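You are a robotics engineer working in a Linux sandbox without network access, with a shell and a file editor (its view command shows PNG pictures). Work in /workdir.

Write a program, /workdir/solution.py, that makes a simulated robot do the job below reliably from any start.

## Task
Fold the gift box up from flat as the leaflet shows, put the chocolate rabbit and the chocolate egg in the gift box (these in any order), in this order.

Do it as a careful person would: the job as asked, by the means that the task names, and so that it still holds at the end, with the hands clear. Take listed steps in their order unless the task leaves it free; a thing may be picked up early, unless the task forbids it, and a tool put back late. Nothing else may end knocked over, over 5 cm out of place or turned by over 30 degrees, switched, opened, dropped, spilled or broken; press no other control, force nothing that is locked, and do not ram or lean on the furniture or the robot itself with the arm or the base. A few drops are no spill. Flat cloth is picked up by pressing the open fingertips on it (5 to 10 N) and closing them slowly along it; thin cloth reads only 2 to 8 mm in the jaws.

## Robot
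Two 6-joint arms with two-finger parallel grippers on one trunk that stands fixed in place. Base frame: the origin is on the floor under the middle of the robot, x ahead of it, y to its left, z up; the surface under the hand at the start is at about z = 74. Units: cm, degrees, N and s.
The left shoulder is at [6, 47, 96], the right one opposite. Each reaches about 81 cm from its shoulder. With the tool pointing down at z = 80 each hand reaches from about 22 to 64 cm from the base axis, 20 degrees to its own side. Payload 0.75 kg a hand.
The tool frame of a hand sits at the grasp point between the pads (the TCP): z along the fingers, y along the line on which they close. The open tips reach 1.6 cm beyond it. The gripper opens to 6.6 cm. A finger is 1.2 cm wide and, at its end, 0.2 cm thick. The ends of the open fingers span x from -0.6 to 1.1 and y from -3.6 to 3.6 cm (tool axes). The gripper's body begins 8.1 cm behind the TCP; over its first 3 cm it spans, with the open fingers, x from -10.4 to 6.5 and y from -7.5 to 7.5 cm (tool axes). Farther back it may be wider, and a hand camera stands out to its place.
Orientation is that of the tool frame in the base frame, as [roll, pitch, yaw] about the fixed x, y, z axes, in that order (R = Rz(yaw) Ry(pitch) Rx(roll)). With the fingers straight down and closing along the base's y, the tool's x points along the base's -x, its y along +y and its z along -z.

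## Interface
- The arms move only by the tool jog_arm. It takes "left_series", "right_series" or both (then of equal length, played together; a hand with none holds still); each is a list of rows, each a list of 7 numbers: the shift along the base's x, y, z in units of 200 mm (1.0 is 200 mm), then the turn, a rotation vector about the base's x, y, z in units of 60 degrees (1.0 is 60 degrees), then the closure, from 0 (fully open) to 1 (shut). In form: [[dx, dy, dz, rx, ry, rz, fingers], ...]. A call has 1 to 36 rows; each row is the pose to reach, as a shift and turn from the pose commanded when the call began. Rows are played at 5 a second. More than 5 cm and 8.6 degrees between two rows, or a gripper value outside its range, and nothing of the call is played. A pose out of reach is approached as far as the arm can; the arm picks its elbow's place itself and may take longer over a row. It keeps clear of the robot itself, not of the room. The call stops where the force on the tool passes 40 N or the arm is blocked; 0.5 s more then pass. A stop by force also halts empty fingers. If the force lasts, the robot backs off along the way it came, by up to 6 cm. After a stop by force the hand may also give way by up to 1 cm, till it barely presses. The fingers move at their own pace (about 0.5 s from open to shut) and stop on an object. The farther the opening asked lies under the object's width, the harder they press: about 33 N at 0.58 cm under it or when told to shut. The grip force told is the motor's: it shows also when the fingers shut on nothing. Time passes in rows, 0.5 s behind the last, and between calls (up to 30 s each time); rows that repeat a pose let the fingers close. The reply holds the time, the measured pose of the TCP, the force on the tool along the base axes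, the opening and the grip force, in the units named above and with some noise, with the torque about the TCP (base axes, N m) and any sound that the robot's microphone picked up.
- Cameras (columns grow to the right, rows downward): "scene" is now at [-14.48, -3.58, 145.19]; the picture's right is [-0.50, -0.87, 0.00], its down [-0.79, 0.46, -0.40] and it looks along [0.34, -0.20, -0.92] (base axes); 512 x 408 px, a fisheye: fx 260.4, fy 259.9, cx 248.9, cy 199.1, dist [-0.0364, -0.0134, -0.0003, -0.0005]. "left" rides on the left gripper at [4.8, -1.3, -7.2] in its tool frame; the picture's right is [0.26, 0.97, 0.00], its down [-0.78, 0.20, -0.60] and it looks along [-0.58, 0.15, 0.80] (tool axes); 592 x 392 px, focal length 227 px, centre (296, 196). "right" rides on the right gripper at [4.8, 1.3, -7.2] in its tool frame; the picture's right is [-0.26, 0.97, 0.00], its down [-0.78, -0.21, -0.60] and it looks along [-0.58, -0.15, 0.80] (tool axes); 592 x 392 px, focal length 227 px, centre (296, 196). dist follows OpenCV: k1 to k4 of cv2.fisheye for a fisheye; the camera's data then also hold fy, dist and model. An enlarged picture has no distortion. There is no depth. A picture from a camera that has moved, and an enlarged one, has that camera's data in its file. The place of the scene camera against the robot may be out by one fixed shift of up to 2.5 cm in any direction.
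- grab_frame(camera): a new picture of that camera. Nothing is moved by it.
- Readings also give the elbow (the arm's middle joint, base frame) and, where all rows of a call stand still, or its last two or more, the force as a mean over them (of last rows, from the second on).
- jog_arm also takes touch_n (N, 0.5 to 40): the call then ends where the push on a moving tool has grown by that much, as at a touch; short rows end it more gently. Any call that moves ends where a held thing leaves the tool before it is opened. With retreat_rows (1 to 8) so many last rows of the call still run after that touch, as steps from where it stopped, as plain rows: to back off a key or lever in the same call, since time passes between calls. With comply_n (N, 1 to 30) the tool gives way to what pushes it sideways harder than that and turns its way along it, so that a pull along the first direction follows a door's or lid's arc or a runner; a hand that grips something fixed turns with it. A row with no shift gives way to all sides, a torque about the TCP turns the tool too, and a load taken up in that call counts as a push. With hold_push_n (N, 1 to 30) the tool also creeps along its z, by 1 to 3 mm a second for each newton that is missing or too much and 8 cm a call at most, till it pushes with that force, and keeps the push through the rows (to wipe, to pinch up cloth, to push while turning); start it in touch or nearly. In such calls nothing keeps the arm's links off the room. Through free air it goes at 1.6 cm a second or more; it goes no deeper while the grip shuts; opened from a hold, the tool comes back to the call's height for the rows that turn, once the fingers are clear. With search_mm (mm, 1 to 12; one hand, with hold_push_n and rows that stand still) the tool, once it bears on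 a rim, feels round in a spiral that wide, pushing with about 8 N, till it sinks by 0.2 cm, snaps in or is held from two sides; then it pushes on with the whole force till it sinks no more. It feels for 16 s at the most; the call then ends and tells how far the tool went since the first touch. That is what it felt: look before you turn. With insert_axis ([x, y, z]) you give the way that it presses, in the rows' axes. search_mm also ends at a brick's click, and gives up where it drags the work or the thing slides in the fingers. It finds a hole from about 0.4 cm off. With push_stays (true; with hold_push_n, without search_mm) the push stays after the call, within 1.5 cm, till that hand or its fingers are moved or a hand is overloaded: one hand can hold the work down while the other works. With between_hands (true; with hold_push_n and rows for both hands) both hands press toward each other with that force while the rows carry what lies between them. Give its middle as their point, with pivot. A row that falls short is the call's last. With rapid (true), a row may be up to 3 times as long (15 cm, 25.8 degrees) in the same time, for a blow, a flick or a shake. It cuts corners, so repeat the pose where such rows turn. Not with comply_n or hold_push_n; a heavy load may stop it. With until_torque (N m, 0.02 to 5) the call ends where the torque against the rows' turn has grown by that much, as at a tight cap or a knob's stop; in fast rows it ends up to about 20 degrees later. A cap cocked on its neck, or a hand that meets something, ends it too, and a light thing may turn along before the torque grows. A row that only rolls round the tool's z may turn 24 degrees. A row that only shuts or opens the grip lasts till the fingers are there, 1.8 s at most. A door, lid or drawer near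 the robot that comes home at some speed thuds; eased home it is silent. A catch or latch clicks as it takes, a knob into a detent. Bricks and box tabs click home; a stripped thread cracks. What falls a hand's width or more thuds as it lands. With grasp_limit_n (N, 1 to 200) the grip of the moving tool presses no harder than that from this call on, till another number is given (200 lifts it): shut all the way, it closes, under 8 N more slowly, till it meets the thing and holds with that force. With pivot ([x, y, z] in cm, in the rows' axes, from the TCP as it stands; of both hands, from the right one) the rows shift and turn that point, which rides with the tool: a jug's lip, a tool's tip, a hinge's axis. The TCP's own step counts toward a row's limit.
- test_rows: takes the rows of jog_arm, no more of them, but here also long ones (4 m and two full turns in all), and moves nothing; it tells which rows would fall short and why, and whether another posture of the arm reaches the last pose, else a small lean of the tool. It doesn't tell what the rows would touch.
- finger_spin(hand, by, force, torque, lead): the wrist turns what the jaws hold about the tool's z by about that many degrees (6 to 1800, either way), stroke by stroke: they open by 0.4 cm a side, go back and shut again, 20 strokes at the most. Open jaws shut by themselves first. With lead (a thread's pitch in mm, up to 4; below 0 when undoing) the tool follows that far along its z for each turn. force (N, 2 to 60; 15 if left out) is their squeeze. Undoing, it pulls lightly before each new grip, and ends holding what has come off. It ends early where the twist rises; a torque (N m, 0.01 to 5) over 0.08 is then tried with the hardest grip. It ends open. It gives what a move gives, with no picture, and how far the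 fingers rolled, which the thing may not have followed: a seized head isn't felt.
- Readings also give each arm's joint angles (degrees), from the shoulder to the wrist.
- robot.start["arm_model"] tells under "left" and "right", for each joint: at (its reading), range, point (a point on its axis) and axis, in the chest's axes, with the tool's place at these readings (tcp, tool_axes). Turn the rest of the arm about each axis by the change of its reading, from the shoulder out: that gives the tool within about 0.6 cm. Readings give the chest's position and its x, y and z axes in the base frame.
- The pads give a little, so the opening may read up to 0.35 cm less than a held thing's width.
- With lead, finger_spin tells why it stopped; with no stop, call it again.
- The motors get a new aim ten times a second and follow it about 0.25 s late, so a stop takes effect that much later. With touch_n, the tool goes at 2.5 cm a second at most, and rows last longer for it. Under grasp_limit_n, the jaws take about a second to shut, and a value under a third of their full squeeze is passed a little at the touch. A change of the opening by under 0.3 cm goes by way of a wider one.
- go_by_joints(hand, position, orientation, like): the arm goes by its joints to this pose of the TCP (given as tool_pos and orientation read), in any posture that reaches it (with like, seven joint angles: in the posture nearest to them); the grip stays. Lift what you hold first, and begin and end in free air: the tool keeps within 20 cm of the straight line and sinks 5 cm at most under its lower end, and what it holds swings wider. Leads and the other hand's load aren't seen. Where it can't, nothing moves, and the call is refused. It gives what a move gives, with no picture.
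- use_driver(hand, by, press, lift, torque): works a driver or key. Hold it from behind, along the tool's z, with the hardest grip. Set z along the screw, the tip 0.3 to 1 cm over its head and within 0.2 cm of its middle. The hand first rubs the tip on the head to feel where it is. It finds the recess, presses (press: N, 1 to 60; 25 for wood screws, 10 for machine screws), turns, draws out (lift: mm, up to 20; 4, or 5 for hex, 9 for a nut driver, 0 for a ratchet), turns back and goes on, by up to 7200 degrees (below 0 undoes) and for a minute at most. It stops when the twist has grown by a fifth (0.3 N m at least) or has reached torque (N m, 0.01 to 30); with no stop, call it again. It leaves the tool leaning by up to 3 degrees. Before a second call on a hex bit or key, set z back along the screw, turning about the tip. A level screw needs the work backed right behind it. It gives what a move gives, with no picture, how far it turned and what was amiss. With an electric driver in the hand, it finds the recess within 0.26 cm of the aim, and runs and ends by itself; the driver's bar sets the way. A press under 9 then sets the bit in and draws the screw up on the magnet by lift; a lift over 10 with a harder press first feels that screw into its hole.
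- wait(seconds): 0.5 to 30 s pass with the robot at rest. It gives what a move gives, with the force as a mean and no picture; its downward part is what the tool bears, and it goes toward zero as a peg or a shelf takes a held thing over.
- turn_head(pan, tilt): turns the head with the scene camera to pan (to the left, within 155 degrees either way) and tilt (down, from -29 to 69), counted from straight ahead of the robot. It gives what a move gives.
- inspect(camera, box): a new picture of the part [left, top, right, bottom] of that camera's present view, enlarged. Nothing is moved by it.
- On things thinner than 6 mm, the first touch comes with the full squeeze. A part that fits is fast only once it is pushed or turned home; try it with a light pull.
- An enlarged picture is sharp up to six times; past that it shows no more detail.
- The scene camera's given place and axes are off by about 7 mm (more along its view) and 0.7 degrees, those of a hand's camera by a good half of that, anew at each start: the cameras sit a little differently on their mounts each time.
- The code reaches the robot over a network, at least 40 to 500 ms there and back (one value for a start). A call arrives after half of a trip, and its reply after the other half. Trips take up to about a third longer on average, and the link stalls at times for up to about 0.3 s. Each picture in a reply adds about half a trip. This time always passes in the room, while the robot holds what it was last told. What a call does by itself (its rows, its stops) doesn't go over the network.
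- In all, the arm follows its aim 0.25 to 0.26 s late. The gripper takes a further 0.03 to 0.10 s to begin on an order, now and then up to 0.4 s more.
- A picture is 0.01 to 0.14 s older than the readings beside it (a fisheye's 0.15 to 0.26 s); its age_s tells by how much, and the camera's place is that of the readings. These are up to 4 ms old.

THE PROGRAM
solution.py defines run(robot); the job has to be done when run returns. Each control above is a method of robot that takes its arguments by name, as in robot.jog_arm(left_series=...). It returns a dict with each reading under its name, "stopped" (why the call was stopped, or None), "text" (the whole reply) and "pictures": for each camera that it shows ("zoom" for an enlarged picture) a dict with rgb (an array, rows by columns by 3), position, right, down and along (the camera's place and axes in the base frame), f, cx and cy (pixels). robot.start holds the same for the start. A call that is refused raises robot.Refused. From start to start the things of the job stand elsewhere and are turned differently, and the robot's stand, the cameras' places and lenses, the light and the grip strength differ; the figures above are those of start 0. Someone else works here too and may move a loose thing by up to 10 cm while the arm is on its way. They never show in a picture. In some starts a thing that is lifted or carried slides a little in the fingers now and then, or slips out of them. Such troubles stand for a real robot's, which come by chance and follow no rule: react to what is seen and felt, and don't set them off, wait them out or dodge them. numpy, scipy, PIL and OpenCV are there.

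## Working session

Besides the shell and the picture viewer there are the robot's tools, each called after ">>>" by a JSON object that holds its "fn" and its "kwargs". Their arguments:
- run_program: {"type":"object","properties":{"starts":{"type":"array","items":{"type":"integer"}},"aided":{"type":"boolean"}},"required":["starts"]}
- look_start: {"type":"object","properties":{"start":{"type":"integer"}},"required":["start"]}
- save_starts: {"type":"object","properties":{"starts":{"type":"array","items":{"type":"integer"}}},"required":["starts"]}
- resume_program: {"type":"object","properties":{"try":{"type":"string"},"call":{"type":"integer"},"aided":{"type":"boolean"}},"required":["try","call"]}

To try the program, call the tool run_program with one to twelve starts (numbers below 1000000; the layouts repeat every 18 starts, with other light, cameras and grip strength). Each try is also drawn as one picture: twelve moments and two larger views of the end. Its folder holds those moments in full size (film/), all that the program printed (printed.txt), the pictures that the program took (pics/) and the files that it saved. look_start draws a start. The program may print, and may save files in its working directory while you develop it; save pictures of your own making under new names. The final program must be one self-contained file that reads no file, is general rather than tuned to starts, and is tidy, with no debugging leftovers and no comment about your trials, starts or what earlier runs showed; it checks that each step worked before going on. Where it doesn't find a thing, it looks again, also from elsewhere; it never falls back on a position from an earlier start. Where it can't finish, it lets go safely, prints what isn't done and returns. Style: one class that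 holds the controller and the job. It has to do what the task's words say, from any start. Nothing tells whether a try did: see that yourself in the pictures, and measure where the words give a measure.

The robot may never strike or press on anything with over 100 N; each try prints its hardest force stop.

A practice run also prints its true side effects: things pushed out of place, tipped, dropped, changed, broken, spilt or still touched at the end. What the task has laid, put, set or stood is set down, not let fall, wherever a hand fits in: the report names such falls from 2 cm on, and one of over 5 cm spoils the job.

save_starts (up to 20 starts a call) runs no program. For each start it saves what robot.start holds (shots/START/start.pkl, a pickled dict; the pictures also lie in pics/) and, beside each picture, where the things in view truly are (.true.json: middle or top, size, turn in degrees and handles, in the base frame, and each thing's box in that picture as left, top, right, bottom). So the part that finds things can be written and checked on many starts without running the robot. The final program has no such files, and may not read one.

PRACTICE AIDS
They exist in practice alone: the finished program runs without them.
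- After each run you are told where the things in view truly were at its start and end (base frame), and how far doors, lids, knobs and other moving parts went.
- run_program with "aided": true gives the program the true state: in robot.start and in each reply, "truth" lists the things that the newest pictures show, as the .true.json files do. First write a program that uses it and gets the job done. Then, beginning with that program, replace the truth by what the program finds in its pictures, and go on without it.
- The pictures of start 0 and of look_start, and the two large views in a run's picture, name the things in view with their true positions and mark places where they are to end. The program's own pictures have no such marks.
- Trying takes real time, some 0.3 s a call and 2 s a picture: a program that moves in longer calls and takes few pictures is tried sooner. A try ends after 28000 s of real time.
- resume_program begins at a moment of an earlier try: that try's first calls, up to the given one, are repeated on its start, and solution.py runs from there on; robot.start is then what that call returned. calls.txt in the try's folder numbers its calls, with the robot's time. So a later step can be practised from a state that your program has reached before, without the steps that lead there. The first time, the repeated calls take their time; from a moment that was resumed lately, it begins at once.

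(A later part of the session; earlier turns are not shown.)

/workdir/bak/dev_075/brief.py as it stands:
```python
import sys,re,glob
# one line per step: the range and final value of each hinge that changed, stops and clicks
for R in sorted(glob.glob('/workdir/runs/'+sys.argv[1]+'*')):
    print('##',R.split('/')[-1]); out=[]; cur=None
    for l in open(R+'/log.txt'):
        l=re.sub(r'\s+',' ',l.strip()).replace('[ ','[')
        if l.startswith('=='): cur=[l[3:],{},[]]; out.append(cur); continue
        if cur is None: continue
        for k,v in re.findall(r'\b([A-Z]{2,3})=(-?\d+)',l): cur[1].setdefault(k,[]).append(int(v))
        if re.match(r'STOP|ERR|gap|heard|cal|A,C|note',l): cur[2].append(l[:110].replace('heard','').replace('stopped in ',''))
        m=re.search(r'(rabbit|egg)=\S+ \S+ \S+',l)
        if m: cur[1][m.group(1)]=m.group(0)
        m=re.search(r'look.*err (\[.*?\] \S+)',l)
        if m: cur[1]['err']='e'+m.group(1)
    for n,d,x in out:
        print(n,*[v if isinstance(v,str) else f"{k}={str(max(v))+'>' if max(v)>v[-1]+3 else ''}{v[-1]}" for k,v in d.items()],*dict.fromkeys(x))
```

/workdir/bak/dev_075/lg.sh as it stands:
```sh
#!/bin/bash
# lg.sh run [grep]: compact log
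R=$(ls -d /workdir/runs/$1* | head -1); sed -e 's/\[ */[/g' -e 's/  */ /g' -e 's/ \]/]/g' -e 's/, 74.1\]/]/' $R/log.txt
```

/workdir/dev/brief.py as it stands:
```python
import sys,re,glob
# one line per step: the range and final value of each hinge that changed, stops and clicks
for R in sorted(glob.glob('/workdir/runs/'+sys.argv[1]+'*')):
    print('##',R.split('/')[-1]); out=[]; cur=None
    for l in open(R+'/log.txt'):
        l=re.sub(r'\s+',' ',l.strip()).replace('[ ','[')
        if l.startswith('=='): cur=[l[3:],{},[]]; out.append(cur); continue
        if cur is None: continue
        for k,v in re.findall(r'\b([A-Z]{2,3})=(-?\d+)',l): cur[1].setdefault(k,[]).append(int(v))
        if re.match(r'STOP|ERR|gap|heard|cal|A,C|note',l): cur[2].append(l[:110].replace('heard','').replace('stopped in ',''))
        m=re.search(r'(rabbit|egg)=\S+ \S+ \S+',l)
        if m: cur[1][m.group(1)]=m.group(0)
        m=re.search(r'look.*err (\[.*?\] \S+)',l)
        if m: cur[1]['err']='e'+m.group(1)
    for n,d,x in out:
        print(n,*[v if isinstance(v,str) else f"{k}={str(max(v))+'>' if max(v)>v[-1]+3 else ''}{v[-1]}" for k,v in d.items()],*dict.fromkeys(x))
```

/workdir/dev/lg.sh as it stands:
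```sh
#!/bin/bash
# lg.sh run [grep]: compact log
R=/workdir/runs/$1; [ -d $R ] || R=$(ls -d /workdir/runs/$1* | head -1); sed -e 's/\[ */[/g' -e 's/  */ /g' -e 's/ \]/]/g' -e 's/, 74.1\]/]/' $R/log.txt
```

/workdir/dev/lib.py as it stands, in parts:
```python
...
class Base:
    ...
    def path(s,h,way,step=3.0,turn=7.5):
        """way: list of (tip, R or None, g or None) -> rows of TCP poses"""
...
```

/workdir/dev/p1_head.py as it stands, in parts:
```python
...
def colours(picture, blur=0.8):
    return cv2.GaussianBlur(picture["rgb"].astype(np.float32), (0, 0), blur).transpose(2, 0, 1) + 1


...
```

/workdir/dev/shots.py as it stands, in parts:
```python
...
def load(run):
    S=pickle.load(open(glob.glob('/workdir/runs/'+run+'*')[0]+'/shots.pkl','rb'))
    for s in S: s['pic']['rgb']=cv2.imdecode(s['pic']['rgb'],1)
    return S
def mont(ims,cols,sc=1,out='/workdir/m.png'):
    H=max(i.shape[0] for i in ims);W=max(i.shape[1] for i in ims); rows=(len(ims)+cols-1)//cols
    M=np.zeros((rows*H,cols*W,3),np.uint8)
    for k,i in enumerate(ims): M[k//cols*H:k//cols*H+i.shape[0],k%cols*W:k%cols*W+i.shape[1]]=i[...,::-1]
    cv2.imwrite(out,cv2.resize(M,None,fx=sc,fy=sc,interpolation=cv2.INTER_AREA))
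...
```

>>> {"fn": "run_program", "kwargs": {"starts": [8,12,16,9], "aided": true}}

```text
start 8: the program ran to its end; ended at 1242 s after 644 calls; force stops 1, the hardest at 40 N; side effects: none; picture: runs/084_start8/film.png
truly, at the start (base frame, cm): gift box middle [36.4, -4.1, 74.1], turned 53.0 degrees; chocolate rabbit middle [59.9, 17.3, 77.9], turned -30.0 degrees; gift box inside top [36.1, -3.9, 74.3], turned 53.0 degrees; chocolate egg middle [49.3, -38.0, 75.5], turned -99.0 degrees; boxwood ball middle [39.5, 83.0, 78.6], turned -90.0 degrees; boxwood ball middle [44.7, 83.0, 78.6], turned -90.0 degrees; wooden egg middle [30.3, 80.0, 76.4], turned -90.0 degrees; boxwood ball middle [49.9, 83.0, 78.6], turned -90.0 degrees; gift box left front ear middle [36.1, -18.5, 74.1], turned to 0.0 degrees (shut 90.0, open 0.0); wooden carrot middle [39.5, 89.0, 78.5], turned -90.0 degrees; wooden egg middle [30.3, 87.0, 76.4], turned -90.0 degrees; gift box left outer wall middle [29.3, -13.5, 74.1], turned to 0.0 degrees (shut 90.0, open 0.0); wooden carrot middle [44.7, 89.0, 78.5], turned -90.0 degrees; gift box left wall top middle [27.7, -15.7, 74.1], turned to 0.0 degrees (shut 90.0, open 0.0); boxwood ball middle [55.1, 83.0, 78.6], turned -90.0 degrees; gift box left inner wall middle [26.1, -17.8, 74.1], turned to 0.0 degrees (shut 90.0, open 0.0)
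truly, at the end (base frame, cm): gift box middle [37.1, 0.8, 74.1], turned 89.0 degrees; chocolate rabbit middle [37.7, 4.8, 78.2], turned -10.0 degrees; gift box inside top [36.7, 0.8, 74.3], turned 89.0 degrees; chocolate egg middle [37.1, -2.9, 75.8], turned -90.0 degrees; gift box right wall top middle [37.3, 9.9, 79.0], turned to 84.6 degrees (shut 90.0, open 0.0); gift box right outer wall middle [37.3, 10.2, 76.6], turned to 89.4 degrees (shut 90.0, open 0.0); gift box right back ear middle [33.7, 9.9, 76.6], turned to 89.5 degrees (shut 90.0, open 0.0); gift box right inner wall middle [37.3, 9.5, 76.7], turned to 94.5 degrees (shut 90.0, open 0.0); gift box left wall top middle [36.9, -8.2, 79.0], turned to 83.0 degrees (shut 90.0, open 0.0); gift box left outer wall middle [36.9, -8.5, 76.6], turned to 89.4 degrees (shut 90.0, open 0.0); gift box left back ear middle [33.3, -8.1, 76.6], turned to 89.5 degrees (shut 90.0, open 0.0); gift box left inner wall middle [36.9, -7.8, 76.7], turned to 96.1 degrees (shut 90.0, open 0.0)
truly, parts that move: gift box left front ear turns from 90 (shut) to 0 (open) degrees: 0 at the start, -37.8 to 166.7 on the way, 89.5 at the end; gift box left outer wall turns from 90 (shut) to 0 (open) degrees: 0 at the start, -0.1 to 90.5 on the way, 89.4 at the end; gift box left wall top turns from 90 (shut) to 0 (open) degrees: 0 at the start, 0 to 148.6 on the way, 83 at the end; gift box left inner wall turns from 90 (shut) to 0 (open) degrees: 0 at the start, 0 to 108.8 on the way, 96.1 at the end; gift box front wall turns from 90 (shut) to 0 (open) degrees: 0 at the start, 0 to 149 on the way, 86.6 at the end; gift box right back ear turns from 90 (shut) to 0 (open) degrees: 0 at the start, -28.5 to 163.7 on the way, 89.5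 at the end; gift box left back ear turns from 90 (shut) to 0 (open) degrees: 0 at the start, -28.5 to 162 on the way, 89.5 at the end; gift box right inner wall turns from 90 (shut) to 0 (open) degrees: 0 at the start, -0.1 to 109.7 on the way, 94.5 at the end
trying again: stopped in row 4 (left hand): the force on the tool passed its limit at 40 N (the readings are from after the stop); the commanded pose is now the measured one
trying again: the rabbit is not where it seemed to be
Done: the box is folded and latched, and both chocolates are in it.

start 12: the program ran to its end; ended at 1132 s after 651 calls; force stops 1, the hardest at 40 N; side effects: none; picture: runs/084_start12/film.png
truly, at the start (base frame, cm): gift box middle [31.0, -7.8, 74.1], turned 45.0 degrees; chocolate rabbit middle [37.8, 23.1, 77.9], turned -14.0 degrees; gift box inside top [30.8, -7.6, 74.3], turned 45.0 degrees; chocolate egg middle [22.0, -33.0, 75.5], turned -137.0 degrees; gift box right back ear middle [33.4, 6.4, 74.1], turned to 0.0 degrees (shut 90.0, open 0.0); gift box right wall top middle [41.3, 2.4, 74.1], turned to 0.0 degrees (shut 90.0, open 0.0); gift box right outer wall middle [39.4, 0.5, 74.1], turned to 0.0 degrees (shut 90.0, open 0.0); gift box right inner wall middle [43.2, 4.3, 74.1], turned to 0.0 degrees (shut 90.0, open 0.0); gift box left front ear middle [28.7, -22.1, 74.1], turned to 0.0 degrees (shut 90.0, open 0.0); gift box front wall middle [37.1, -13.9, 74.1], turned to 0.0 degrees (shut 90.0, open 0.0); leaflet middle [58.1, 6.2, 87.3], turned -82.0 degrees; gift box back wall middle [25.0, -1.8, 74.1], turned to 0.0 degrees (shut 90.0, open 0.0); gift box right front ear middle [45.3, -5.6, 74.1], turned to 0.0 degrees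 (shut 90.0, open 0.0); gift box left outer wall middle [22.7, -16.1, 74.1], turned to 0.0 degrees (shut 90.0, open 0.0); gift box left inner wall middle [18.9, -20.0, 74.1], turned to 0.0 degrees (shut 90.0, open 0.0); glue stick middle [66.8, -53.5, 78.8], turned -70.0 degrees
truly, at the end (base frame, cm): gift box middle [36.4, 0.9, 74.1], turned 82.0 degrees; chocolate rabbit middle [35.5, 41.1, 77.9], turned -12.0 degrees; gift box inside top [36.0, 0.9, 74.3], turned 82.0 degrees; chocolate egg middle [36.4, -31.8, 75.5], turned -137.0 degrees; gift box left inner wall middle [34.1, -14.9, 76.7], turned to 3.6 degrees (shut 90.0, open 0.0); gift box left front ear middle [41.1, -11.6, 76.4], turned to -6.0 degrees (shut 90.0, open 0.0); gift box right inner wall middle [38.8, 16.9, 76.4], turned to 6.9 degrees (shut 90.0, open 0.0); gift box left wall top middle [34.3, -13.3, 74.5], turned to 50.5 degrees (shut 90.0, open 0.0); gift box left outer wall middle [34.7, -10.7, 74.2], turned to 1.0 degrees (shut 90.0, open 0.0); gift box left back ear middle [27.4, -9.5, 76.2], turned to -16.8 degrees (shut 90.0, open 0.0); gift box right wall top middle [38.5, 15.1, 74.4], turned to 41.0 degrees (shut 90.0, open 0.0); gift box right back ear middle [33.8, 10.6, 76.9], turned to 85.1 degrees (shut 90.0, open 0.0); gift box right outer wall middle [38.1, 12.5, 74.2], turned to 0.1 degrees (shut 90.0, open 0.0); gift box right front ear middle [41.4, 10.0, 76.5], turned to 72.8 degrees (shut 90.0, open 0.0); gift box front wall middle [42.6, 0.0, 76.6], turned to 88.0 degrees (shut 90.0, open 0.0); gift box back wall middle [29.8, 1.9, 76.5], turned to 77.8 degrees (shut 90.0, open 0.0)
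truly, parts that move: gift box right back ear turns from 90 (shut) to 0 (open) degrees: 0 at the start, -35.7 to 163 on the way, 85.1 at the end; gift box right wall top turns from 90 (shut) to 0 (open) degrees: 0 at the start, 0 to 87.9 on the way, 41 at the end; gift box right outer wall turns from 90 (shut) to 0 (open) degrees: 0 at the start, -0.1 to 11.4 on the way, 0.1 at the end; gift box right inner wall turns from 90 (shut) to 0 (open) degrees: 0 at the start, 0 to 24 on the way, 6.9 at the end; gift box left front ear turns from 90 (shut) to 0 (open) degrees: 0 at the start, -36.1 to 1.2 on the way, -6 at the end; gift box front wall turns from 90 (shut) to 0 (open) degrees: 0 at the start, 0 to 148.6 on the way, 88 at the end; gift box back wall turns from 90 (shut) to 0 (open) degrees: 0 at the start, 0 to 148.4 on the way, 77.8 at the end; gift box right front ear turns from 90 (shut) to 0 (open) degrees: 0 at the start, -36.1 to 164.1 on the way, 72.8 at the end
trying again: stopped in row 4 (left hand): the force on the tool passed its limit at 40 N (the readings are from after the stop); the commanded pose is now the measured one
trying again: the box has moved
trying again: the box has moved
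trying again: the blank does not slide into place
trying again: the blank does not slide into place
trying again: the blank does not slide into place
Stopped: it did not work in 4 tries. Not done: fold the ears in; fold and latch the left end; fold and latch the right end; put the egg into the box; put the rabbit into the box.

start 16: the program ran to its end; ended at 654 s after 355 calls; force stops 0; side effects: none; picture: runs/084_start16/film.png
truly, at the start (base frame, cm): gift box middle [30.4, -0.4, 74.1], turned -113.0 degrees; chocolate rabbit middle [38.9, 23.1, 77.9], turned -56.0 degrees; gift box inside top [30.8, -0.5, 74.3], turned -113.0 degrees; chocolate egg middle [47.8, -29.1, 75.5], turned 99.0 degrees; gift box right back ear middle [33.6, -14.4, 74.1], turned to 0.0 degrees (shut 90.0, open 0.0); gift box right outer wall middle [25.8, -11.2, 74.1], turned to 0.0 degrees (shut 90.0, open 0.0); gift box right wall top middle [24.8, -13.7, 74.1], turned to 0.0 degrees (shut 90.0, open 0.0); gift box right inner wall middle [23.7, -16.2, 74.1], turned to 0.0 degrees (shut 90.0, open 0.0); gift box back wall middle [38.3, -3.7, 74.1], turned to 0.0 degrees (shut 90.0, open 0.0); gift box left front ear middle [27.2, 13.7, 74.1], turned to 0.0 degrees (shut 90.0, open 0.0); gift box right front ear middle [18.1, -7.8, 74.1], turned to 0.0 degrees (shut 90.0, open 0.0); gift box left outer wall middle [35.0, 10.5, 74.1], turned to 0.0 degrees (shut 90.0, open 0.0); gift box front wall middle [22.5, 3.0, 74.1], turned to 0.0 degrees (shut 90.0, open 0.0); gift box left wall top middle [36.1, 13.0, 74.1], turned to 0.0 degrees (shut 90.0, open 0.0); gift box left inner wall middle [37.1, 15.5, 74.1], turned to 0.0 degrees (shut 90.0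, open 0.0); gift box left back ear middle [42.7, 7.1, 74.1], turned to 0.0 degrees (shut 90.0, open 0.0)
truly, at the end (base frame, cm): gift box middle [36.3, -0.1, 74.2], turned -91.0 degrees; chocolate rabbit middle [37.3, 40.8, 77.9], turned -58.0 degrees; gift box inside top [36.7, -0.2, 74.3], turned -91.0 degrees; chocolate egg middle [47.8, -29.1, 75.5], turned 99.0 degrees; gift box right inner wall middle [36.0, -17.3, 74.3], turned to -0.0 degrees (shut 90.0, open 0.0); gift box right back ear middle [42.9, -11.9, 76.4], turned to -10.1 degrees (shut 90.0, open 0.0); gift box right wall top middle [36.0, -14.6, 74.2], turned to 0.5 degrees (shut 90.0, open 0.0); gift box right front ear middle [29.4, -11.7, 76.4], turned to -7.7 degrees (shut 90.0, open 0.0); gift box right outer wall middle [36.1, -11.9, 74.2], turned to 0.8 degrees (shut 90.0, open 0.0); gift box left inner wall middle [36.6, 17.0, 74.2], turned to -0.1 degrees (shut 90.0, open 0.0); gift box left wall top middle [36.6, 14.3, 74.2], turned to 0.1 degrees (shut 90.0, open 0.0); gift box left back ear middle [43.3, 11.4, 76.4], turned to -10.1 degrees (shut 90.0, open 0.0); gift box left front ear middle [29.8, 11.6, 76.4], turned to -7.7 degrees (shut 90.0, open 0.0); gift box left outer wall middle [36.5, 11.6, 74.1], turned to -0.0 degrees (shut 90.0, open 0.0); gift box back wall middle [42.6, -0.3, 76.6], turned to 85.6 degrees (shut 90.0, open 0.0); gift box front wall middle [29.9, 0.0, 76.6], turned to 84.5 degrees (shut 90.0, open 0.0)
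truly, parts that move: gift box right back ear turns from 90 (shut) to 0 (open) degrees: 0 at the start, -24.9 to 0.1 on the way, -10.1 at the end; gift box right outer wall turns from 90 (shut) to 0 (open) degrees: 0 at the start, -0.1 to 2.2 on the way, 0.8 at the end; gift box right wall top turns from 90 (shut) to 0 (open) degrees: 0 at the start, 0 to 1 on the way, 0.5 at the end; gift box right inner wall turns from 90 (shut) to 0 (open) degrees: 0 at the start, 0 to 0 on the way, -0 at the end; gift box back wall turns from 90 (shut) to 0 (open) degrees: 0 at the start, 0 to 145 on the way, 85.6 at the end; gift box left front ear turns from 90 (shut) to 0 (open) degrees: 0 at the start, -20.7 to 0.1 on the way, -7.7 at the end; gift box right front ear turns from 90 (shut) to 0 (open) degrees: 0 at the start, -20.7 to 0.2 on the way, -7.7 at the end; gift box left outer wall turns from 90 (shut) to 0 (open) degrees: 0 at the start, -0.1 to 1.4 on the way, -0 at the end
Stopped: it did not work in 4 tries. Not done: fold the ears in; fold and latch the left end; fold and latch the right end; put the egg into the box; put the rabbit into the box.

start 9: the program ran to its end; ended at 28 s after 18 calls; force stops 0; side effects: none; picture: runs/084_start9/film.png
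truly, at the start (base frame, cm): gift box middle [39.5, -16.0, 74.1], turned 85.0 degrees; chocolate rabbit middle [39.0, 18.4, 77.9], turned 144.0 degrees; gift box inside top [39.1, -15.9, 74.3], turned 85.0 degrees; chocolate egg middle [59.6, -42.6, 75.5], turned -170.0 degrees; gift box right back ear middle [32.1, -3.6, 74.1], turned to 0.0 degrees (shut 90.0, open 0.0); gift box right wall top middle [40.7, -1.5, 74.1], turned to 0.0 degrees (shut 90.0, open 0.0); gift box right inner wall middle [41.0, 1.1, 74.1], turned to 0.0 degrees (shut 90.0, open 0.0); gift box right outer wall middle [40.5, -4.3, 74.1], turned to 0.0 degrees (shut 90.0, open 0.0); gift box back wall middle [30.9, -15.2, 74.1], turned to 0.0 degrees (shut 90.0, open 0.0); gift box left inner wall middle [38.0, -33.1, 74.1], turned to 0.0 degrees (shut 90.0, open 0.0); gift box right front ear middle [48.9, -5.1, 74.1], turned to 0.0 degrees (shut 90.0, open 0.0); gift box left wall top middle [38.2, -30.4, 74.1], turned to 0.0 degrees (shut 90.0, open 0.0); gift box left front ear middle [46.9, -28.3, 74.1], turned to 0.0 degrees (shut 90.0, open 0.0); gift box left outer wall middle [38.5, -27.7, 74.1], turned to 0.0 degrees (shut 90.0, open 0.0); gift box front wall middle [48.0, -16.7, 74.1], turned to 0.0 degrees (shut 90.0, open 0.0); gift box left back ear middle [30.1, -26.9, 74.1], turned to 0.0 degrees (shut 90.0, open 0.0)
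truly, at the end (base frame, cm): gift box middle [39.5, -16.0, 74.1], turned 85.0 degrees; chocolate rabbit middle [39.0, 18.4, 77.9], turned 144.0 degrees; gift box inside top [39.1, -15.9, 74.3], turned 85.0 degrees; chocolate egg middle [59.6, -42.6, 75.5], turned -170.0 degrees; gift box back wall middle [30.9, -15.2, 74.1], turned to 0.0 degrees (shut 90.0, open 0.0); gift box right back ear middle [32.1, -3.6, 74.1], turned to 0.0 degrees (shut 90.0, open 0.0); gift box right outer wall middle [40.5, -4.3, 74.1], turned to 0.0 degrees (shut 90.0, open 0.0); gift box right wall top middle [40.7, -1.5, 74.1], turned to 0.0 degrees (shut 90.0, open 0.0); gift box left back ear middle [30.1, -26.9, 74.1], turned to 0.0 degrees (shut 90.0, open 0.0); gift box front wall middle [48.0, -16.7, 74.1], turned to 0.0 degrees (shut 90.0, open 0.0); gift box right inner wall middle [41.0, 1.1, 74.1], turned to 0.0 degrees (shut 90.0, open 0.0); gift box left outer wall middle [38.5, -27.7, 74.1], turned to 0.0 degrees (shut 90.0, open 0.0); gift box right front ear middle [48.9, -5.1, 74.1], turned to 0.0 degrees (shut 90.0, open 0.0); gift box left wall top middle [38.2, -30.4, 74.1], turned to 0.0 degrees (shut 90.0, open 0.0); gift box left front ear middle [46.9, -28.3, 74.1], turned to 0.0 degrees (shut 90.0, open 0.0); gift box left inner wall middle [38.0, -33.1, 74.1], turned to 0.0 degrees (shut 90.0, open 0.0)
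truly, parts that move: gift box right back ear turns from 90 (shut) to 0 (open) degrees: 0 at the start, 0 to 0 on the way, 0 at the end; gift box right wall top turns from 90 (shut) to 0 (open) degrees: 0 at the start, 0 to 0 on the way, 0 at the end; gift box right inner wall turns from 90 (shut) to 0 (open) degrees: 0 at the start, 0 to 0 on the way, 0 at the end; gift box right outer wall turns from 90 (shut) to 0 (open) degrees: 0 at the start, 0 to 0 on the way, 0 at the end; gift box back wall turns from 90 (shut) to 0 (open) degrees: 0 at the start, 0 to 0 on the way, 0 at the end; gift box left inner wall turns from 90 (shut) to 0 (open) degrees: 0 at the start, 0 to 0 on the way, 0 at the end; gift box right front ear turns from 90 (shut) to 0 (open) degrees: 0 at the start, 0 to 0 on the way, 0 at the end; gift box left wall top turns from 90 (shut) to 0 (open) degrees: 0 at the start, 0 to 0 on the way, 0 at the end
Stopped: the left hand does not reach that far. Not done: find the things; raise the long walls; fold the ears in; fold and latch the left end; fold and latch the right end; put the egg into the box; put the rabbit into the box.
```

```bash
cd /workdir; python3 dev/brief.py 084 | sed -e 's/ e\[[^]]*\] [-0-9.]*//' | cut -c1-200
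```

```text
## 084_start12
survey[] #0 egg=[22.0, -33.0, 75.5]-137,0
calibrate[] #8
park['egg'] #33
pick['egg'] #35 egg=[36.3, -32.1, 77.1]-137,1
put['egg', 0] #47 egg=[36.4, -31.8, 75.5]-137,1
park['rabbit'] #56
pick['rabbit'] #58 rabbit=[36.2, 41.1, 79.8]-12,1
put['rabbit', 0] #66 rabbit=[35.5, 41.1, 77.9]-12,0
drag[11] #75
crease[1] #86 BW=37>12 FW=7>1 LOW=1 ROW=2
drag[11] #109 ROW=0
crease[-1] #120 BW=26>16 FW=31>9 ROW=2
raise_wall[-1] #143 BW=146>88 LBE=-17 RBE=-17 gap -0.4 gap -0.2
drag[11] #167 ROW=0
drag[12] #178
raise_wall[1] #189 FW=143>88 LFE=-17 RFE=-17 gap -0.2 gap -0.1
drag[11] #213 STOP row 4 (left hand): the force on the tool passed its limit at 40 N (the readings are from after ERR drag row 4 (left hand): the force on the tool passed its limit at 40 N (the readin
back_off[] #220
drag[11] #229
loosen_flap[1] #240 RIW=22>8 ROW=11>0 RWT=17>5
bend_flap[1] #255 RIW=24>6 RWT=82>40
loosen_flap[-1] #280 LIW=16>4 LOW=10>0 LWT=19>6
bend_flap[-1] #295 LIW=17>3 LWT=82>39 gap -0.3
loosen_flap[-1] #320 LIW=6 LOW=1 LWT=55>50
bend_flap[-1] #335 LWT=106>62 LIW=12>6 gap -0.2
fold_ears[1, [1, -1]] #360 ERR fold_ears the box has moved
back_off[] #368
fold_ears[1, [1, -1]] #378 ERR fold_ears the box has moved
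back_off[] #386
fold_ears[1, [1, -1]] #396 RFE=164>72 FW=79>71 RBE=163>90 BW=78 LFE=-12
fold_ears[-1, [-1, 1]] #425 FW=92>88 LFE=1>-6 LWT=60>48 LIW=4
drag[11] #454 LWT=50
drag[12] #465
drag[13] #476
drag[14] #487
drag[15] #498
back_off[] #509
drag[11] #518
drag[12] #529
drag[13] #540
drag[14] #551
drag[15] #562 RBE=88
back_off[] #573
drag[11] #582
drag[12] #593
drag[13] #604
drag[14] #615 RBE=85
drag[15] #626
back_off[] #637
back_off[] #645
## 084_start16
survey[] #0 egg=[47.8, -29.1, 75.5]99,0
calibrate[] #8
park['rabbit'] #33
pick['rabbit'] #35 rabbit=[37.5, 40.5, 79.6]-59,2
put['rabbit', 0] #43 rabbit=[37.3, 40.8, 77.9]-58,0
drag[11] #52
crease[1] #63 BW=5>1 FW=34>10 ROW=2
drag[11] #86 ROW=0
crease[-1] #97 BW=31>9 FW=22>14
raise_wall[-1] #120 FW=140>85 LFE=-8 RFE=-8 gap -0.3
drag[11] #144
raise_wall[1] #155 BW=141>86 LBE=-12 RBE=-12
drag[11] #179
loosen_flap[1] #190
bend_flap[1] #205 LBE=-10 RBE=-10
loosen_flap[1] #230
bend_flap[1] #245
loosen_flap[1] #270
bend_flap[1] #285
loosen_flap[1] #310
bend_flap[1] #325
back_off[] #349
## 084_start8
survey[] #0 egg=[49.3, -38.0, 75.5]-99,0
calibrate[] #8
park['rabbit'] #33
pick['rabbit'] #35 rabbit=[46.5, 41.7, 79.8]-30,1
put['rabbit', 0] #43 rabbit=[46.4, 41.5, 77.9]-30,0
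drag[11] #52
drag[12] #63
crease[1] #74 BW=33>8 FW=5>1 LOW=2 ROW=2
drag[11] #97 LOW=0 ROW=0 STOP row 4 (left hand): the force on the tool passed its limit at 40 N (the readings are from after ERR drag row 4 (left hand): the force on the tool passed its limit at 40 N 
back_off[] #104
crease[-1] #113 BW=21>13 FW=31>9
raise_wall[-1] #136 BW=142>87 LBE=-13 RBE=-13 gap -0.3
drag[11] #160
drag[12] #171
raise_wall[1] #182 FW=143>88 LFE=-18 RFE=-18 gap -0.2 gap -0.3
drag[11] #206
loosen_flap[1] #217 RIW=27>9 RWT=20>6
bend_flap[1] #232 RIW=25>8 RWT=73>35 gap -0.2
loosen_flap[-1] #257 LIW=18>5 LWT=26>9
bend_flap[-1] #272 LWT=82>39 LIW=16>3
fold_ears[1, [1, -1]] #297 RFE=167>73 FW=79>71 RBE=163>90 BW=93>76 LFE=-14
fold_ears[-1, [-1, 1]] #326 FW=82>76 LFE=166>72 BW=89>77 LBE=162>89
right_walls[-1] #355 BW=89 FW=87 LBE=106>89 LFE=109>92
curl_flap[1] #377 RIW=18>12 RWT=144>87 ROW=6>0 RFE=99>92 RBE=99>90 BW=87
lift_end[1] #408 RIW=10 RWT=82>69 ROW=45>20
roll_end[1] #414 ROW=89 RWT=100>91 RBE=97>90 RFE=97>90 RIW=70
latch[1] #426 RIW=110>96 ROW=90 RWT=84 : click, click
curl_flap[-1] #437 LWT=147>88 RIW=95 LIW=12>6 LOW=0 LBE=96>89 LFE=96>92
lift_end[-1] #468 LWT=85>72 LIW=5 LOW=43>19
roll_end[-1] #474 LOW=89 LWT=99>91 LIW=71 LFE=90 STOP row 5 (right hand): the held thing left the tool; the commanded pose is now the measured one
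latch[-1] #487 LIW=109>96 LWT=82 : click, click
stow['egg'] #500
pick['egg'] #500 egg=[37.1, -2.8, 82.1]-90,1
put['egg'] #510 egg=[37.1, -2.9, 75.8]-90,0
stow['rabbit'] #521
pick['rabbit'] #521 rabbit=[37.6, 5.4, 85.1]1,4
put['rabbit'] #531 rabbit=[37.8, 5.8, 78.2]0,0
stow['rabbit'] #540
pick['rabbit'] #540 rabbit=[37.5, 4.1, 85.2]-1,0
put['rabbit'] #571 rabbit=[37.3, 4.6, 78.3]-1,0
stow['rabbit'] #580
pick['rabbit'] #580 rabbit=[37.8, 4.6, 85.2]-10,0
put['rabbit'] #604 rabbit=[37.7, 4.8, 78.2]-10,1
stow['rabbit'] #613
pick['rabbit'] #613 ERR pick the rabbit is not where it seemed to be ERR stow the rabbit is not where it seemed to be
back_off[] #635
## 084_start9
survey[] #0 egg=[59.6, -42.6, 75.5]-170,0
calibrate[] #8 ERR calibrate the left hand does not reach that far
back_off[] #12
```

```bash
cd /workdir; echo "--16"; dev/lg.sh 084_start16 | awk '/== loosen_flap/{f=1;c++} /== bend_flap/{f=0} f&&c<3' | cut -c1-110; echo "--12"; dev/lg.sh 084_start12 | awk '/== bend_flap\[-1\] #295/{f=1} /#487/{f=0} f' | grep "==\|look\|glance\|folds\|box=" | cut -c1-150
```

```text
--16
== loosen_flap[1] #190
#191 l[0.2 14.8 11.1] e[0.2 -0.2 0.1] F13 w6.6 r[-0.2 10.9 11.] e[-0.2 -0.1 0.] F14 w0.0
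#192 glance [0. 0.] err [-0.3 0.2] 
#193 l[0.2 20.5 1.5] e[0.2 0.2 0.] F7 w6.6
#194 r[-0. 3.3 1.4] e[-0. 0. -0.1] F6 w0.0
#195 r[0. 3.3 0.6] e[0. 0. 0.2] F18 w0.0
#196 r[-0. 3.2 0.6] e[-0. -0.1 0.1] F11 w0.0
#197 r[-0. 3.2 0.5] e[-0. -0.1 -0.] F23 w0.0
#198 r[-0. 3.2 0.5] e[-0. -0.1 -0.] F13 w0.0
#199 glance [0.1 0.1] err [-0.4 0.2] 
#200 l[0. 20.5 0.4] e[0. 0.3 0.4] F24 w6.6
#201 l[0. 20.5 0.4] e[0. 0.3 0.4] F25 w6.6
#202 l[0.2 19.3 0.1] e[0.2 0.1 -0.] F21 w6.6
#203 l[0.2 19.2 0.] e[0.2 0. -0.] F23 w6.6 r[0.1 3.4 0.5] e[-0. 0. -0.] F17 w0.0
#204 l[0.1 16.9 3.7] e[0.1 -1.2 0.4] F8 w6.6
#205 l[0.2 19.3 3.5] e[0.2 -0.2 0.2] F16 w6.6 r[0.1 3.5 0.5] e[-0. 0.1 -0.] F10 w0.0
== loosen_flap[1] #230
#231 l[0.2 14.9 11.1] e[0.2 -0.1 0.1] F14 w6.6 r[-0.1 11. 11.] e[-0.1 -0. -0.] F16 w0.0
#232 glance [0. 0.] err [-0.4 0.2] 
#233 l[0.1 20.4 1.5] e[0.1 0.1 -0.] F6 w6.6
#234 r[0. 3.3 1.6] e[0. -0. 0.1] F7 w0.0
#235 r[0.2 3.3 0.5] e[0.2 0. 0.1] F16 w0.0
#236 r[0.1 3.2 0.5] e[0.1 -0.1 0.] F10 w0.0
#237 r[0.1 3.2 0.5] e[0.1 -0.1 -0.] F25 w0.0
#238 r[0.1 3.2 0.5] e[0.1 -0.1 -0.] F14 w0.0
#239 glance [0.1 0.1] err [-0.3 0.2] 
#240 l[-0.2 20.5 0.3] e[-0.2 0.3 0.3] F24 w6.6
#241 l[-0.1 20.5 0.3] e[-0.1 0.3 0.3] F23 w6.6
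#242 l[0.2 19.3 0.] e[0.2 0.1 -0.] F22 w6.6
#243 l[0.3 19.2 0.] e[0.3 0. -0.] F17 w6.7 r[0.2 3.5 0.5] e[0.1 0.1 -0.] F17 w0.0
#244 l[0.1 16.8 3.7] e[0.1 -1.3 0.4] F9 w6.6
#245 l[0.1 19.3 3.5] e[0.1 -0.2 0.3] F16 w6.6 r[0.1 3.6 0.5] e[0. 0.2 0.] F9 w0.0
--12
== bend_flap[-1] #295
#304 glance [-0.1 0.4] err [-0.2 -0.3] 
#315 r[-0.2 20.9 4.] e[-0.2 -0.1 0.] F17 w2.2 box=[35.7, 1.4, 74.2]89,0 LIW=3 LWT=39
#319 look [35.4 1.] 0.4 scale 1.000 err [-0.3 -0.3] 0.4 
 folds w88 w88 e0 e20 f40 f20 e-15 e-15 e-15 e-15
== loosen_flap[-1] #320
#322 glance [0. 0.] err [-0.3 -0.3] 
#329 glance [0.1 -0.1] err [-0.3 -0.2] 
== bend_flap[-1] #335
#344 glance [-0.1 0.4] err [-0.3 -0.3] 
#351 r[-0.1 15.2 3.7] e[-0.1 -0.2 0.3] F15 w2.2 box=[35.7, 1.7, 74.2]89,0 LWT=91
#359 look [35.3 1.4] 0.4 scale 1.001 err [-0.4 -0.3] 0.4 
 folds w88 w88 e0 e0 f40 f60 e-15 e-15 e-15 e-15
== fold_ears[1, [1, -1]] #360
#362 glance [0. -0.] err [-0.4 -0.3] 
#368 glance [2.7 5.3] err [2.3 5.] FAR
== back_off[] #368
#371 r[2.5 8.2 10.] e[-0.2 -0.1 0.] F10 w0.0 box=[35.5, 1.4]90,0
#377 look [35.2 1.2] 0.3 scale 1.000 err [-0.3 -0.2] 0.3 
 folds w88 w88 e0 e20 f40 f40 e-15 e-15 e-15 e-15
== fold_ears[1, [1, -1]] #378
#380 glance [0. -0.] err [-0.3 -0.2] 
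#386 glance [2.7 5.3] err [2.4 5.1] FAR
== back_off[] #386
#395 look [35.1 0.9] 0.3 scale 1.000 err [-0.3 -0.3] 0.3 
 folds w88 w88 e0 e20 f40 f40 e-15 e-15 e-15 e-15
== fold_ears[1, [1, -1]] #396
#398 glance [0. 0.] err [-0.3 -0.2] 
#404 glance [-0. -0.] err [-0.3 -0.2] 
#412 l[3.1 12.5 8.] e[0.2 0. 0.] F9 w3.6 box=[35.4, 1.1]90,0 RFE=91
#424 look [35.1 0.8] 0.3 scale 1.002 err [-0.4 -0.3] 0.3 
 folds w70 w78 e0 e20 f40 f40 e75 e90 e-15 e0
== fold_ears[-1, [-1, 1]] #425
#427 glance [0. 0.] err [-0.4 -0.3] 
#433 glance [0.1 -0.] err [-0.3 -0.3] 
#436 r[-5.3 12.6 1.7] e[-1.1 0.4 0.3] F26 w3.7 box=[35.3, 1.2]87,0 FW=92 LFE=1
#437 r[-4.5 11. 1.8] e[-1.6 0.7 0.4] F25 w3.7 box=[34.9, 1.2]84,0 LWT=60
#441 r[-3.1 12.3 8.3] e[-0.2 -0.2 0.3] F11 w3.6 box=[34.3, 1.1]78,0
#453 look [34.1 0.8] -11.3 scale 1.000 err [-0.3 -0.3] 0.7 
 folds w88 w78 e0 e20 f40 f20 e75 e90 e-15 e0
== drag[11] #454
#457 glance [0. 0.] err [-0.3 -0.3] 
#461 l[0.3 3.8 0.6] e[-0.2 -0.4 -0.] F17 w0.0 r[-0.9 3. 0.5] e[1.2 -0.2 -0.1] F29 w0.0 box=[34.6, 1.2]78,0 LWT=50
#462 l[0.3 3.6 0.6] e[0.3 -0.2 0.1] F6 w0.0 r[0.1 3.7 0.6] e[0.1 -0.1 0.] F15 w0.0 box=[35.0, 1.2]78,0
#465 look [34.7 1.] -10.8 scale 1.001 err [-0.3 -0.3] 1.2 
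== drag[12] #465
#468 glance [0. 0.] err [-0.3 -0.3] 
#476 look [34.7 1.2] -10.5 scale 1.000 err [-0.4 -0.2] 0.5 
== drag[13] #476
#479 glance [-0. -0.] err [-0.4 -0.2] 
```

```bash
cd /workdir; cat dev/shots.py; echo "--8"; dev/lg.sh 084_start8 | awk '/== put\[.rabbit.\] #531/{f=1} f' | grep "==\|true\|grasp" | cut -c1-110; dev/lg.sh 084_start9 | cut -c1-150
```

```text
import pickle,glob,cv2,numpy as np,sys
def load(run):
    S=pickle.load(open(glob.glob('/workdir/runs/'+run+'*')[0]+'/shots.pkl','rb'))
    for s in S: s['pic']['rgb']=cv2.imdecode(s['pic']['rgb'],1)
    return S
def mont(ims,cols,sc=1,out='/workdir/m.png'):
    H=max(i.shape[0] for i in ims);W=max(i.shape[1] for i in ims); rows=(len(ims)+cols-1)//cols
    M=np.zeros((rows*H,cols*W,3),np.uint8)
    for k,i in enumerate(ims): M[k//cols*H:k//cols*H+i.shape[0],k%cols*W:k%cols*W+i.shape[1]]=i[...,::-1]
    cv2.imwrite(out,cv2.resize(M,None,fx=sc,fy=sc,interpolation=cv2.INTER_AREA))
if __name__=='__main__':
    S=load(sys.argv[1]); S=eval('S['+sys.argv[4]+']') if len(sys.argv)>4 else S; ims=[]
    for s in S:
        i=s['pic']['rgb'].copy(); cv2.putText(i,f"{s['n']} {s['tag'][:22]}",(4,22),0,0.7,(0,255,0),2); ims.append(i)
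    mont(ims,int(sys.argv[2]),float(sys.argv[3]))
--8
== put['rabbit'] #531
#538 rabbit unseen true [37.8, 5.8] 0.0
#539 rabbit r1 [30.1 54.3] y332 m0.28 true [37.8, 5.8] 0.0
== stow['rabbit'] #540
== pick['rabbit'] #540
 grasp 1 [0. -0.] spin 62 turn 27 room 1.0
#542 rabbit unseen true [37.8, 5.8] 0.0
#546 rabbit unseen true [37.8, 5.8] 0.0
#547 rabbit r1 [30.3 54.2] y333 m0.30 true [37.8, 5.8] 0.0
 grasp 1 [0. -0.] spin 63 turn 26 room 1.0
#549 rabbit unseen true [37.8, 5.8] 0.0
#553 rabbit unseen true [37.8, 5.8] 0.0
#554 rabbit r1 [30.3 54.3] y334 m0.27 true [37.8, 5.8] 0.0
 grasp 1 [0. -0.] spin 64 turn 25 room 1.0
#556 rabbit unseen true [37.8, 5.8] 0.0
#560 rabbit unseen true [37.8, 5.8] 0.0
#561 rabbit r0 [38.1 5.7] y9 m0.33 true [37.8, 5.8] 0.0
 grasp 1 [0. -0.] spin 99 turn -10 room 0.2
#563 rabbit r0 [36.8 6.1] y356 m0.27 true [37.8, 5.8] 0.0
== put['rabbit'] #571
#578 rabbit unseen true [37.3, 4.6] -1.0
#579 rabbit r1 [30.1 54.3] y332 m0.29 true [37.3, 4.6] -1.0
== stow['rabbit'] #580
== pick['rabbit'] #580
 grasp 1 [0. -0.] spin 62 turn 28 room 1.0
#582 rabbit unseen true [37.3, 4.6] -1.0
#586 rabbit unseen true [37.3, 4.6] -1.0
#587 rabbit r1 [30.3 54.3] y334 m0.30 true [37.3, 4.6] -1.0
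 grasp 1 [0. -0.] spin 64 turn 25 room 1.0
#589 rabbit unseen true [37.3, 4.6] -1.0
#593 rabbit unseen true [37.3, 4.6] -1.0
#594 rabbit r0 [37.5 4.6] y9 m0.31 true [37.3, 4.6] -1.0
 grasp 1 [0. -0.] spin -81 turn -9 room 0.6
#596 rabbit r0 [36.7 4.6] y7 m0.25 true [37.3, 4.6] -1.0
== put['rabbit'] #604
#611 rabbit unseen true [37.7, 4.8] -10.0
#612 rabbit r2 [22.7 53.4] y117 m0.26 true [37.7, 4.8] -10.0
== stow['rabbit'] #613
== pick['rabbit'] #613
 grasp 1 [0. 20.] spin 27 turn 63 room 0.2
#615 rabbit r0 [20.1 54.3] y320 m0.27 true [37.7, 4.8] -10.0
 grasp 1 [0. 30.] spin 50 turn 39 room -0.7
#619 rabbit r0 [21.1 47.3] y48 m0.34 true [37.7, 4.8] -10.0
 grasp 1 [0. 20.] spin -42 turn 131 room -0.2
#623 rabbit unseen true [37.7, 4.8] -10.0
#627 rabbit unseen true [37.7, 4.8] -10.0
#628 rabbit r1 [30.2 54.1] y333 m0.30 true [37.7, 4.8] -10.0
 grasp 1 [0. -0.] spin 63 turn 27 room 1.0
#630 rabbit unseen true [37.7, 4.8] -10.0
#634 rabbit unseen true [37.7, 4.8] -10.0
#635 rabbit r0 [38.1 4.7] y355 m0.28 true [37.7, 4.8] -10.0
== back_off[] #635
#643 rabbit r0 [38. 4.7] y350 m0.33 true [37.7, 4.8] -10.0
== survey[] #0
#1 l[-7.8 0.1 29.1] e[0.1 -0. 0.1] F26 w6.6 r[-5.1 42.5 29.4] e[0.1 -0. 0.4] F8 w6.6 egg=[59.6, -42.6, 75.5]-170,0 rabbit=[39.0, 18.4, 77.9]144,0 box=
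#2 l[-3.7 38.9 27.] e[-0.2 -0.1 0.] F14 w6.6 r[3.6 39.1 27.3] e[0.1 0.1 0.3] F13 w6.6
#6 look [39.9 -16.1] -6.1 scale 1.002 err [0.4 -0.1] -1.1 
#7 look [39.8 -16.1] -6.1 scale 0.999 err [0.3 -0.1] -1.1 
== calibrate[] #8
#9 l[-7. 0.9 12.] e[0.1 -0.3 2.] F16 w6.6
#11 l[-7.4 1.7 8.8] e[-0.2 0.4 -1.2] F35 w6.6
#12 l[-7.4 1.7 8.8] e[0. 0. 0.] F35 w6.6
ERR calibrate the left hand does not reach that far
== back_off[] #12
#13 l[-7.5 1.9 7.9] e[-0.2 0.2 -1.] F21 w6.6
#14 l[-7.4 1.9 9.2] e[-0.1 0.2 -0.8] F9 w6.6
#15 r[4.5 23.7 27.3] e[0. 0. 0.] F3 w6.6
#16 l[-7.4 1.8 9.4] e[-0.1 0.1 -0.6] F11 w6.6
#17 l[-7.4 1.8 9.5] e[-0. 0.1 -0.5] F12 w6.6
#18 r[4.6 23.7 27.4] e[0. 0. 0.1] F4 w6.6
```

```bash
cd /workdir/dev; python3 - <<'E'
from shots import *
A=load('084_start8'); B=load('084_start12'); C=load('084_start9')
sel=[s for s in A if s['n'] in(538,539,578)]+[s for s in B if s['n'] in(368,433,319)]
ims=[]
for s in sel:
    i=s['pic']['rgb'].copy(); i=cv2.resize(i,(int(i.shape[1]*400/max(i.shape[:2])),int(i.shape[0]*400/max(i.shape[:2])))); cv2.putText(i,f"{s['n']}",(4,22),0,0.7,(0,255,0),2); ims.append(i)
mont(ims,3,1)
E
head -20 ../runs/084_start9/calls.txt; cat ../runs/084_start9/printed.txt
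```

```text
1 1.8 s jog_arm
2 5.1 s jog_arm
3 6.5 s turn_head
4 6.8 s grab_frame
5 7.2 s inspect
6 7.9 s inspect
7 8.6 s inspect
8 9.2 s inspect
9 15.5 s jog_arm
10 15.8 s grab_frame
11 20.4 s jog_arm
12 20.7 s grab_frame
13 22.6 s jog_arm
14 23.7 s jog_arm
15 24.7 s jog_arm
16 26.1 s jog_arm
17 27.3 s jog_arm
18 28.3 s jog_arm
Stopped: the left hand does not reach that far. Not done: find the things; raise the long walls; fold the ears in; fold and latch the left end; fold and latch the right end; put the egg into the box; put the rabbit into the box.
```

View /workdir/m.png

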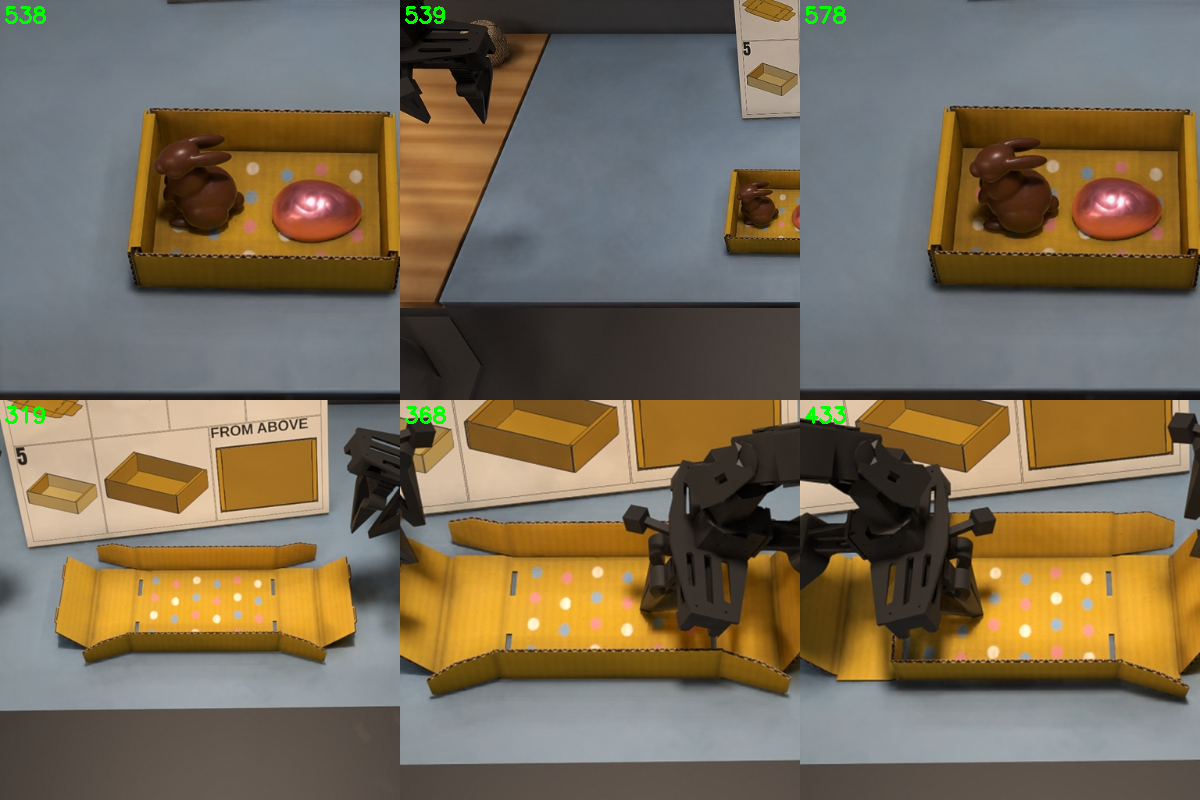

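```bash
cd /workdir/dev; sed -i "s|glob.glob('/workdir/runs/'+run+'\*')\[0\]|sorted(glob.glob('/workdir/runs/'+run+'*'))[0]|" shots.py; cat > /tmp/m1.py <<'E'
import sys; sys.path.insert(0,'/workdir/dev')
exec(''.join(open('/workdir/dev/'+f).read() for f in ['p1_head.py','p2_see.py']))
from shots import *
A=load('084_start8'); B=load('083_start1'); C=load('075_start3')
sel=[s for s in A if s['n'] in(538,563,615)]+[B[-2],C[-2]]
ims=[]
for s in sel:
    p=s['pic']; red, green, blue = np.log(colours(p, 0.6)); mat = blue - red > np.percentile(blue - red, 70)
    redder, bluer = (layer - green - np.median((layer - green)[mat]) for layer in (red, blue))
    for i in (p['rgb'],np.dstack([(redder+.5*bluer>0.14)*255,redder.clip(0,1.2)*200,(-bluer).clip(0,2.5)*100]).astype(np.uint8)):
        ims.append(cv2.resize(i,(int(i.shape[1]*330/max(i.shape[:2])),int(i.shape[0]*330/max(i.shape[:2])))))
    if s['n']==538:
        print(p['rgb'].shape)
        for n,(u,v) in dict(body=(205,205),side=(225,215),head=(175,155),foot=(185,225),ear=(210,160),wall=(280,130),lwall=(153,170),front=(260,270),floor=(300,190),shadow=(165,215),egg=(320,230),egg2=(320,195)).items():
            k=p['rgb'].shape[1]/400; print(n,p['rgb'][int(v*k),int(u*k)],'%.2f %.2f'%(redder[int(v*k),int(u*k)],bluer[int(v*k),int(u*k)]))
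mont(ims,4,1)
E
python3 /tmp/m1.py; cat tc.py | head -30; cd ..; dev/lg.sh 084_start8 | awk '/== drag\[11\] #97/{f=1} /== back_off/{f=0} f' | cut -c1-130 | tail -5;  dev/lg.sh 084_start12 | awk '/== drag\[11\] #213/{f=1} /== back_off/{f=0} f' | cut -c1-130 | tail -5
```

```text
(512, 512, 3)
body [75 39 15] 0.73 -0.99
side [65 34 11] 0.71 -1.24
head [98 62 46] 0.54 -0.36
foot [46 26 14] 0.66 -0.70
ear [70 39 23] 0.66 -0.59
wall [117  75  11] 0.52 -1.93
lwall [90 56  8] 0.55 -1.91
front [78 57 10] 0.39 -1.76
floor [133  67  70] 0.76 -0.03
shadow [46 26  2] 0.64 -2.49
egg [184  85  44] 0.85 -0.72
egg2 [177  95 103] 0.70 0.01
import sys,time; sys.path.insert(0,'/workdir/dev')
from shots import *
exec(open('/workdir/dev/p1_head.py').read()+open('/workdir/dev/p2_see.py').read())
ims=[]
for s in load(sys.argv[1]):
    p=s['pic']
    if len(sys.argv)>2 and not eval(sys.argv[2]): continue
    im=p['rgb'].copy(); o=f"{s['n']} {s['kind']}"; t=time.process_time()
    for px,hue in chocolate_blobs(p):
        a,b=np.sqrt(np.linalg.eigvalsh(np.cov(on_level(p,px,2)[:,:2].T)).clip(0))
        if not(.8<a<2.6 and b<4.5): continue
        F=[fit_chocolate(p,px,n) for n in CHOCOLATES]; th=min(F,key=lambda t:t.misfit+.06*(t.name!=hue))
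        o+=f" | {hue[0]} {a:.1f},{b:.1f} {F[0].misfit:.2f}/{F[1].misfit:.2f} {th.name[0]}{th.rest} {np.round(th.place,1)} y{th.yaw%360:.0f}"
        B,g=placed_balls(th); M=B[:,:3]
        for c,rr in zip(project(p,M),B[:,3]*p['f']/((M-p['position'])@p['along'])): cv2.circle(im,(int(c[0]),int(c[1])),int(rr),(0,255,0),1)
    print(o,'%.1fs'%(time.process_time()-t)); ims.append(im)
mont(ims[:20],5,0.5)
#102 l[-0.2 11.8 0.] e[-0.2 0.1 -0.3] F14 w0.0 r[0.3 11.8 0.3] e[0.3 0.1 -0.] F11 w0.0
#103 l[-0.2 11.8 0.3] e[-0.2 0.1 -0.] F24 w0.0 r[0.3 11.8 0.4] e[0.3 0.1 -0.] F19 w0.0
 STOP stopped in row 4 (left hand): the force on the tool passed its limit at 40 N (the readings are from after the stop); the com
#104 l[1.2 11.5 0.6] e[0. 0. 0.] F6 w0.0 r[-1.5 11.7 0.4] e[0. 0. 0.] F14 w0.0 box=[36.5, 4.2, 74.2]89,0
ERR drag stopped in row 4 (left hand): the force on the tool passed its limit at 40 N (the readings are from after the stop); the 
#218 l[0. 11.5 0.3] e[0. -0.2 0.] F10 w0.0 r[-0. 11.5 0.4] e[-0. -0.2 0.1] F12 w0.0
#219 l[0. 11.5 0.4] e[0. -0.2 -0.] F20 w0.0 r[-0. 11.5 0.4] e[-0. -0.2 -0.] F18 w0.0
 STOP stopped in row 4 (left hand): the force on the tool passed its limit at 40 N (the readings are from after the stop); the com
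#220 l[1.9 10.1 0.4] e[0. 0. 0.] F14 w0.0 r[-0.4 13.1 0.4] e[0. 0. 0.] F7 w0.0 box=[33.3, 3.0]94,0
ERR drag stopped in row 4 (left hand): the force on the tool passed its limit at 40 N (the readings are from after the stop); the 
```

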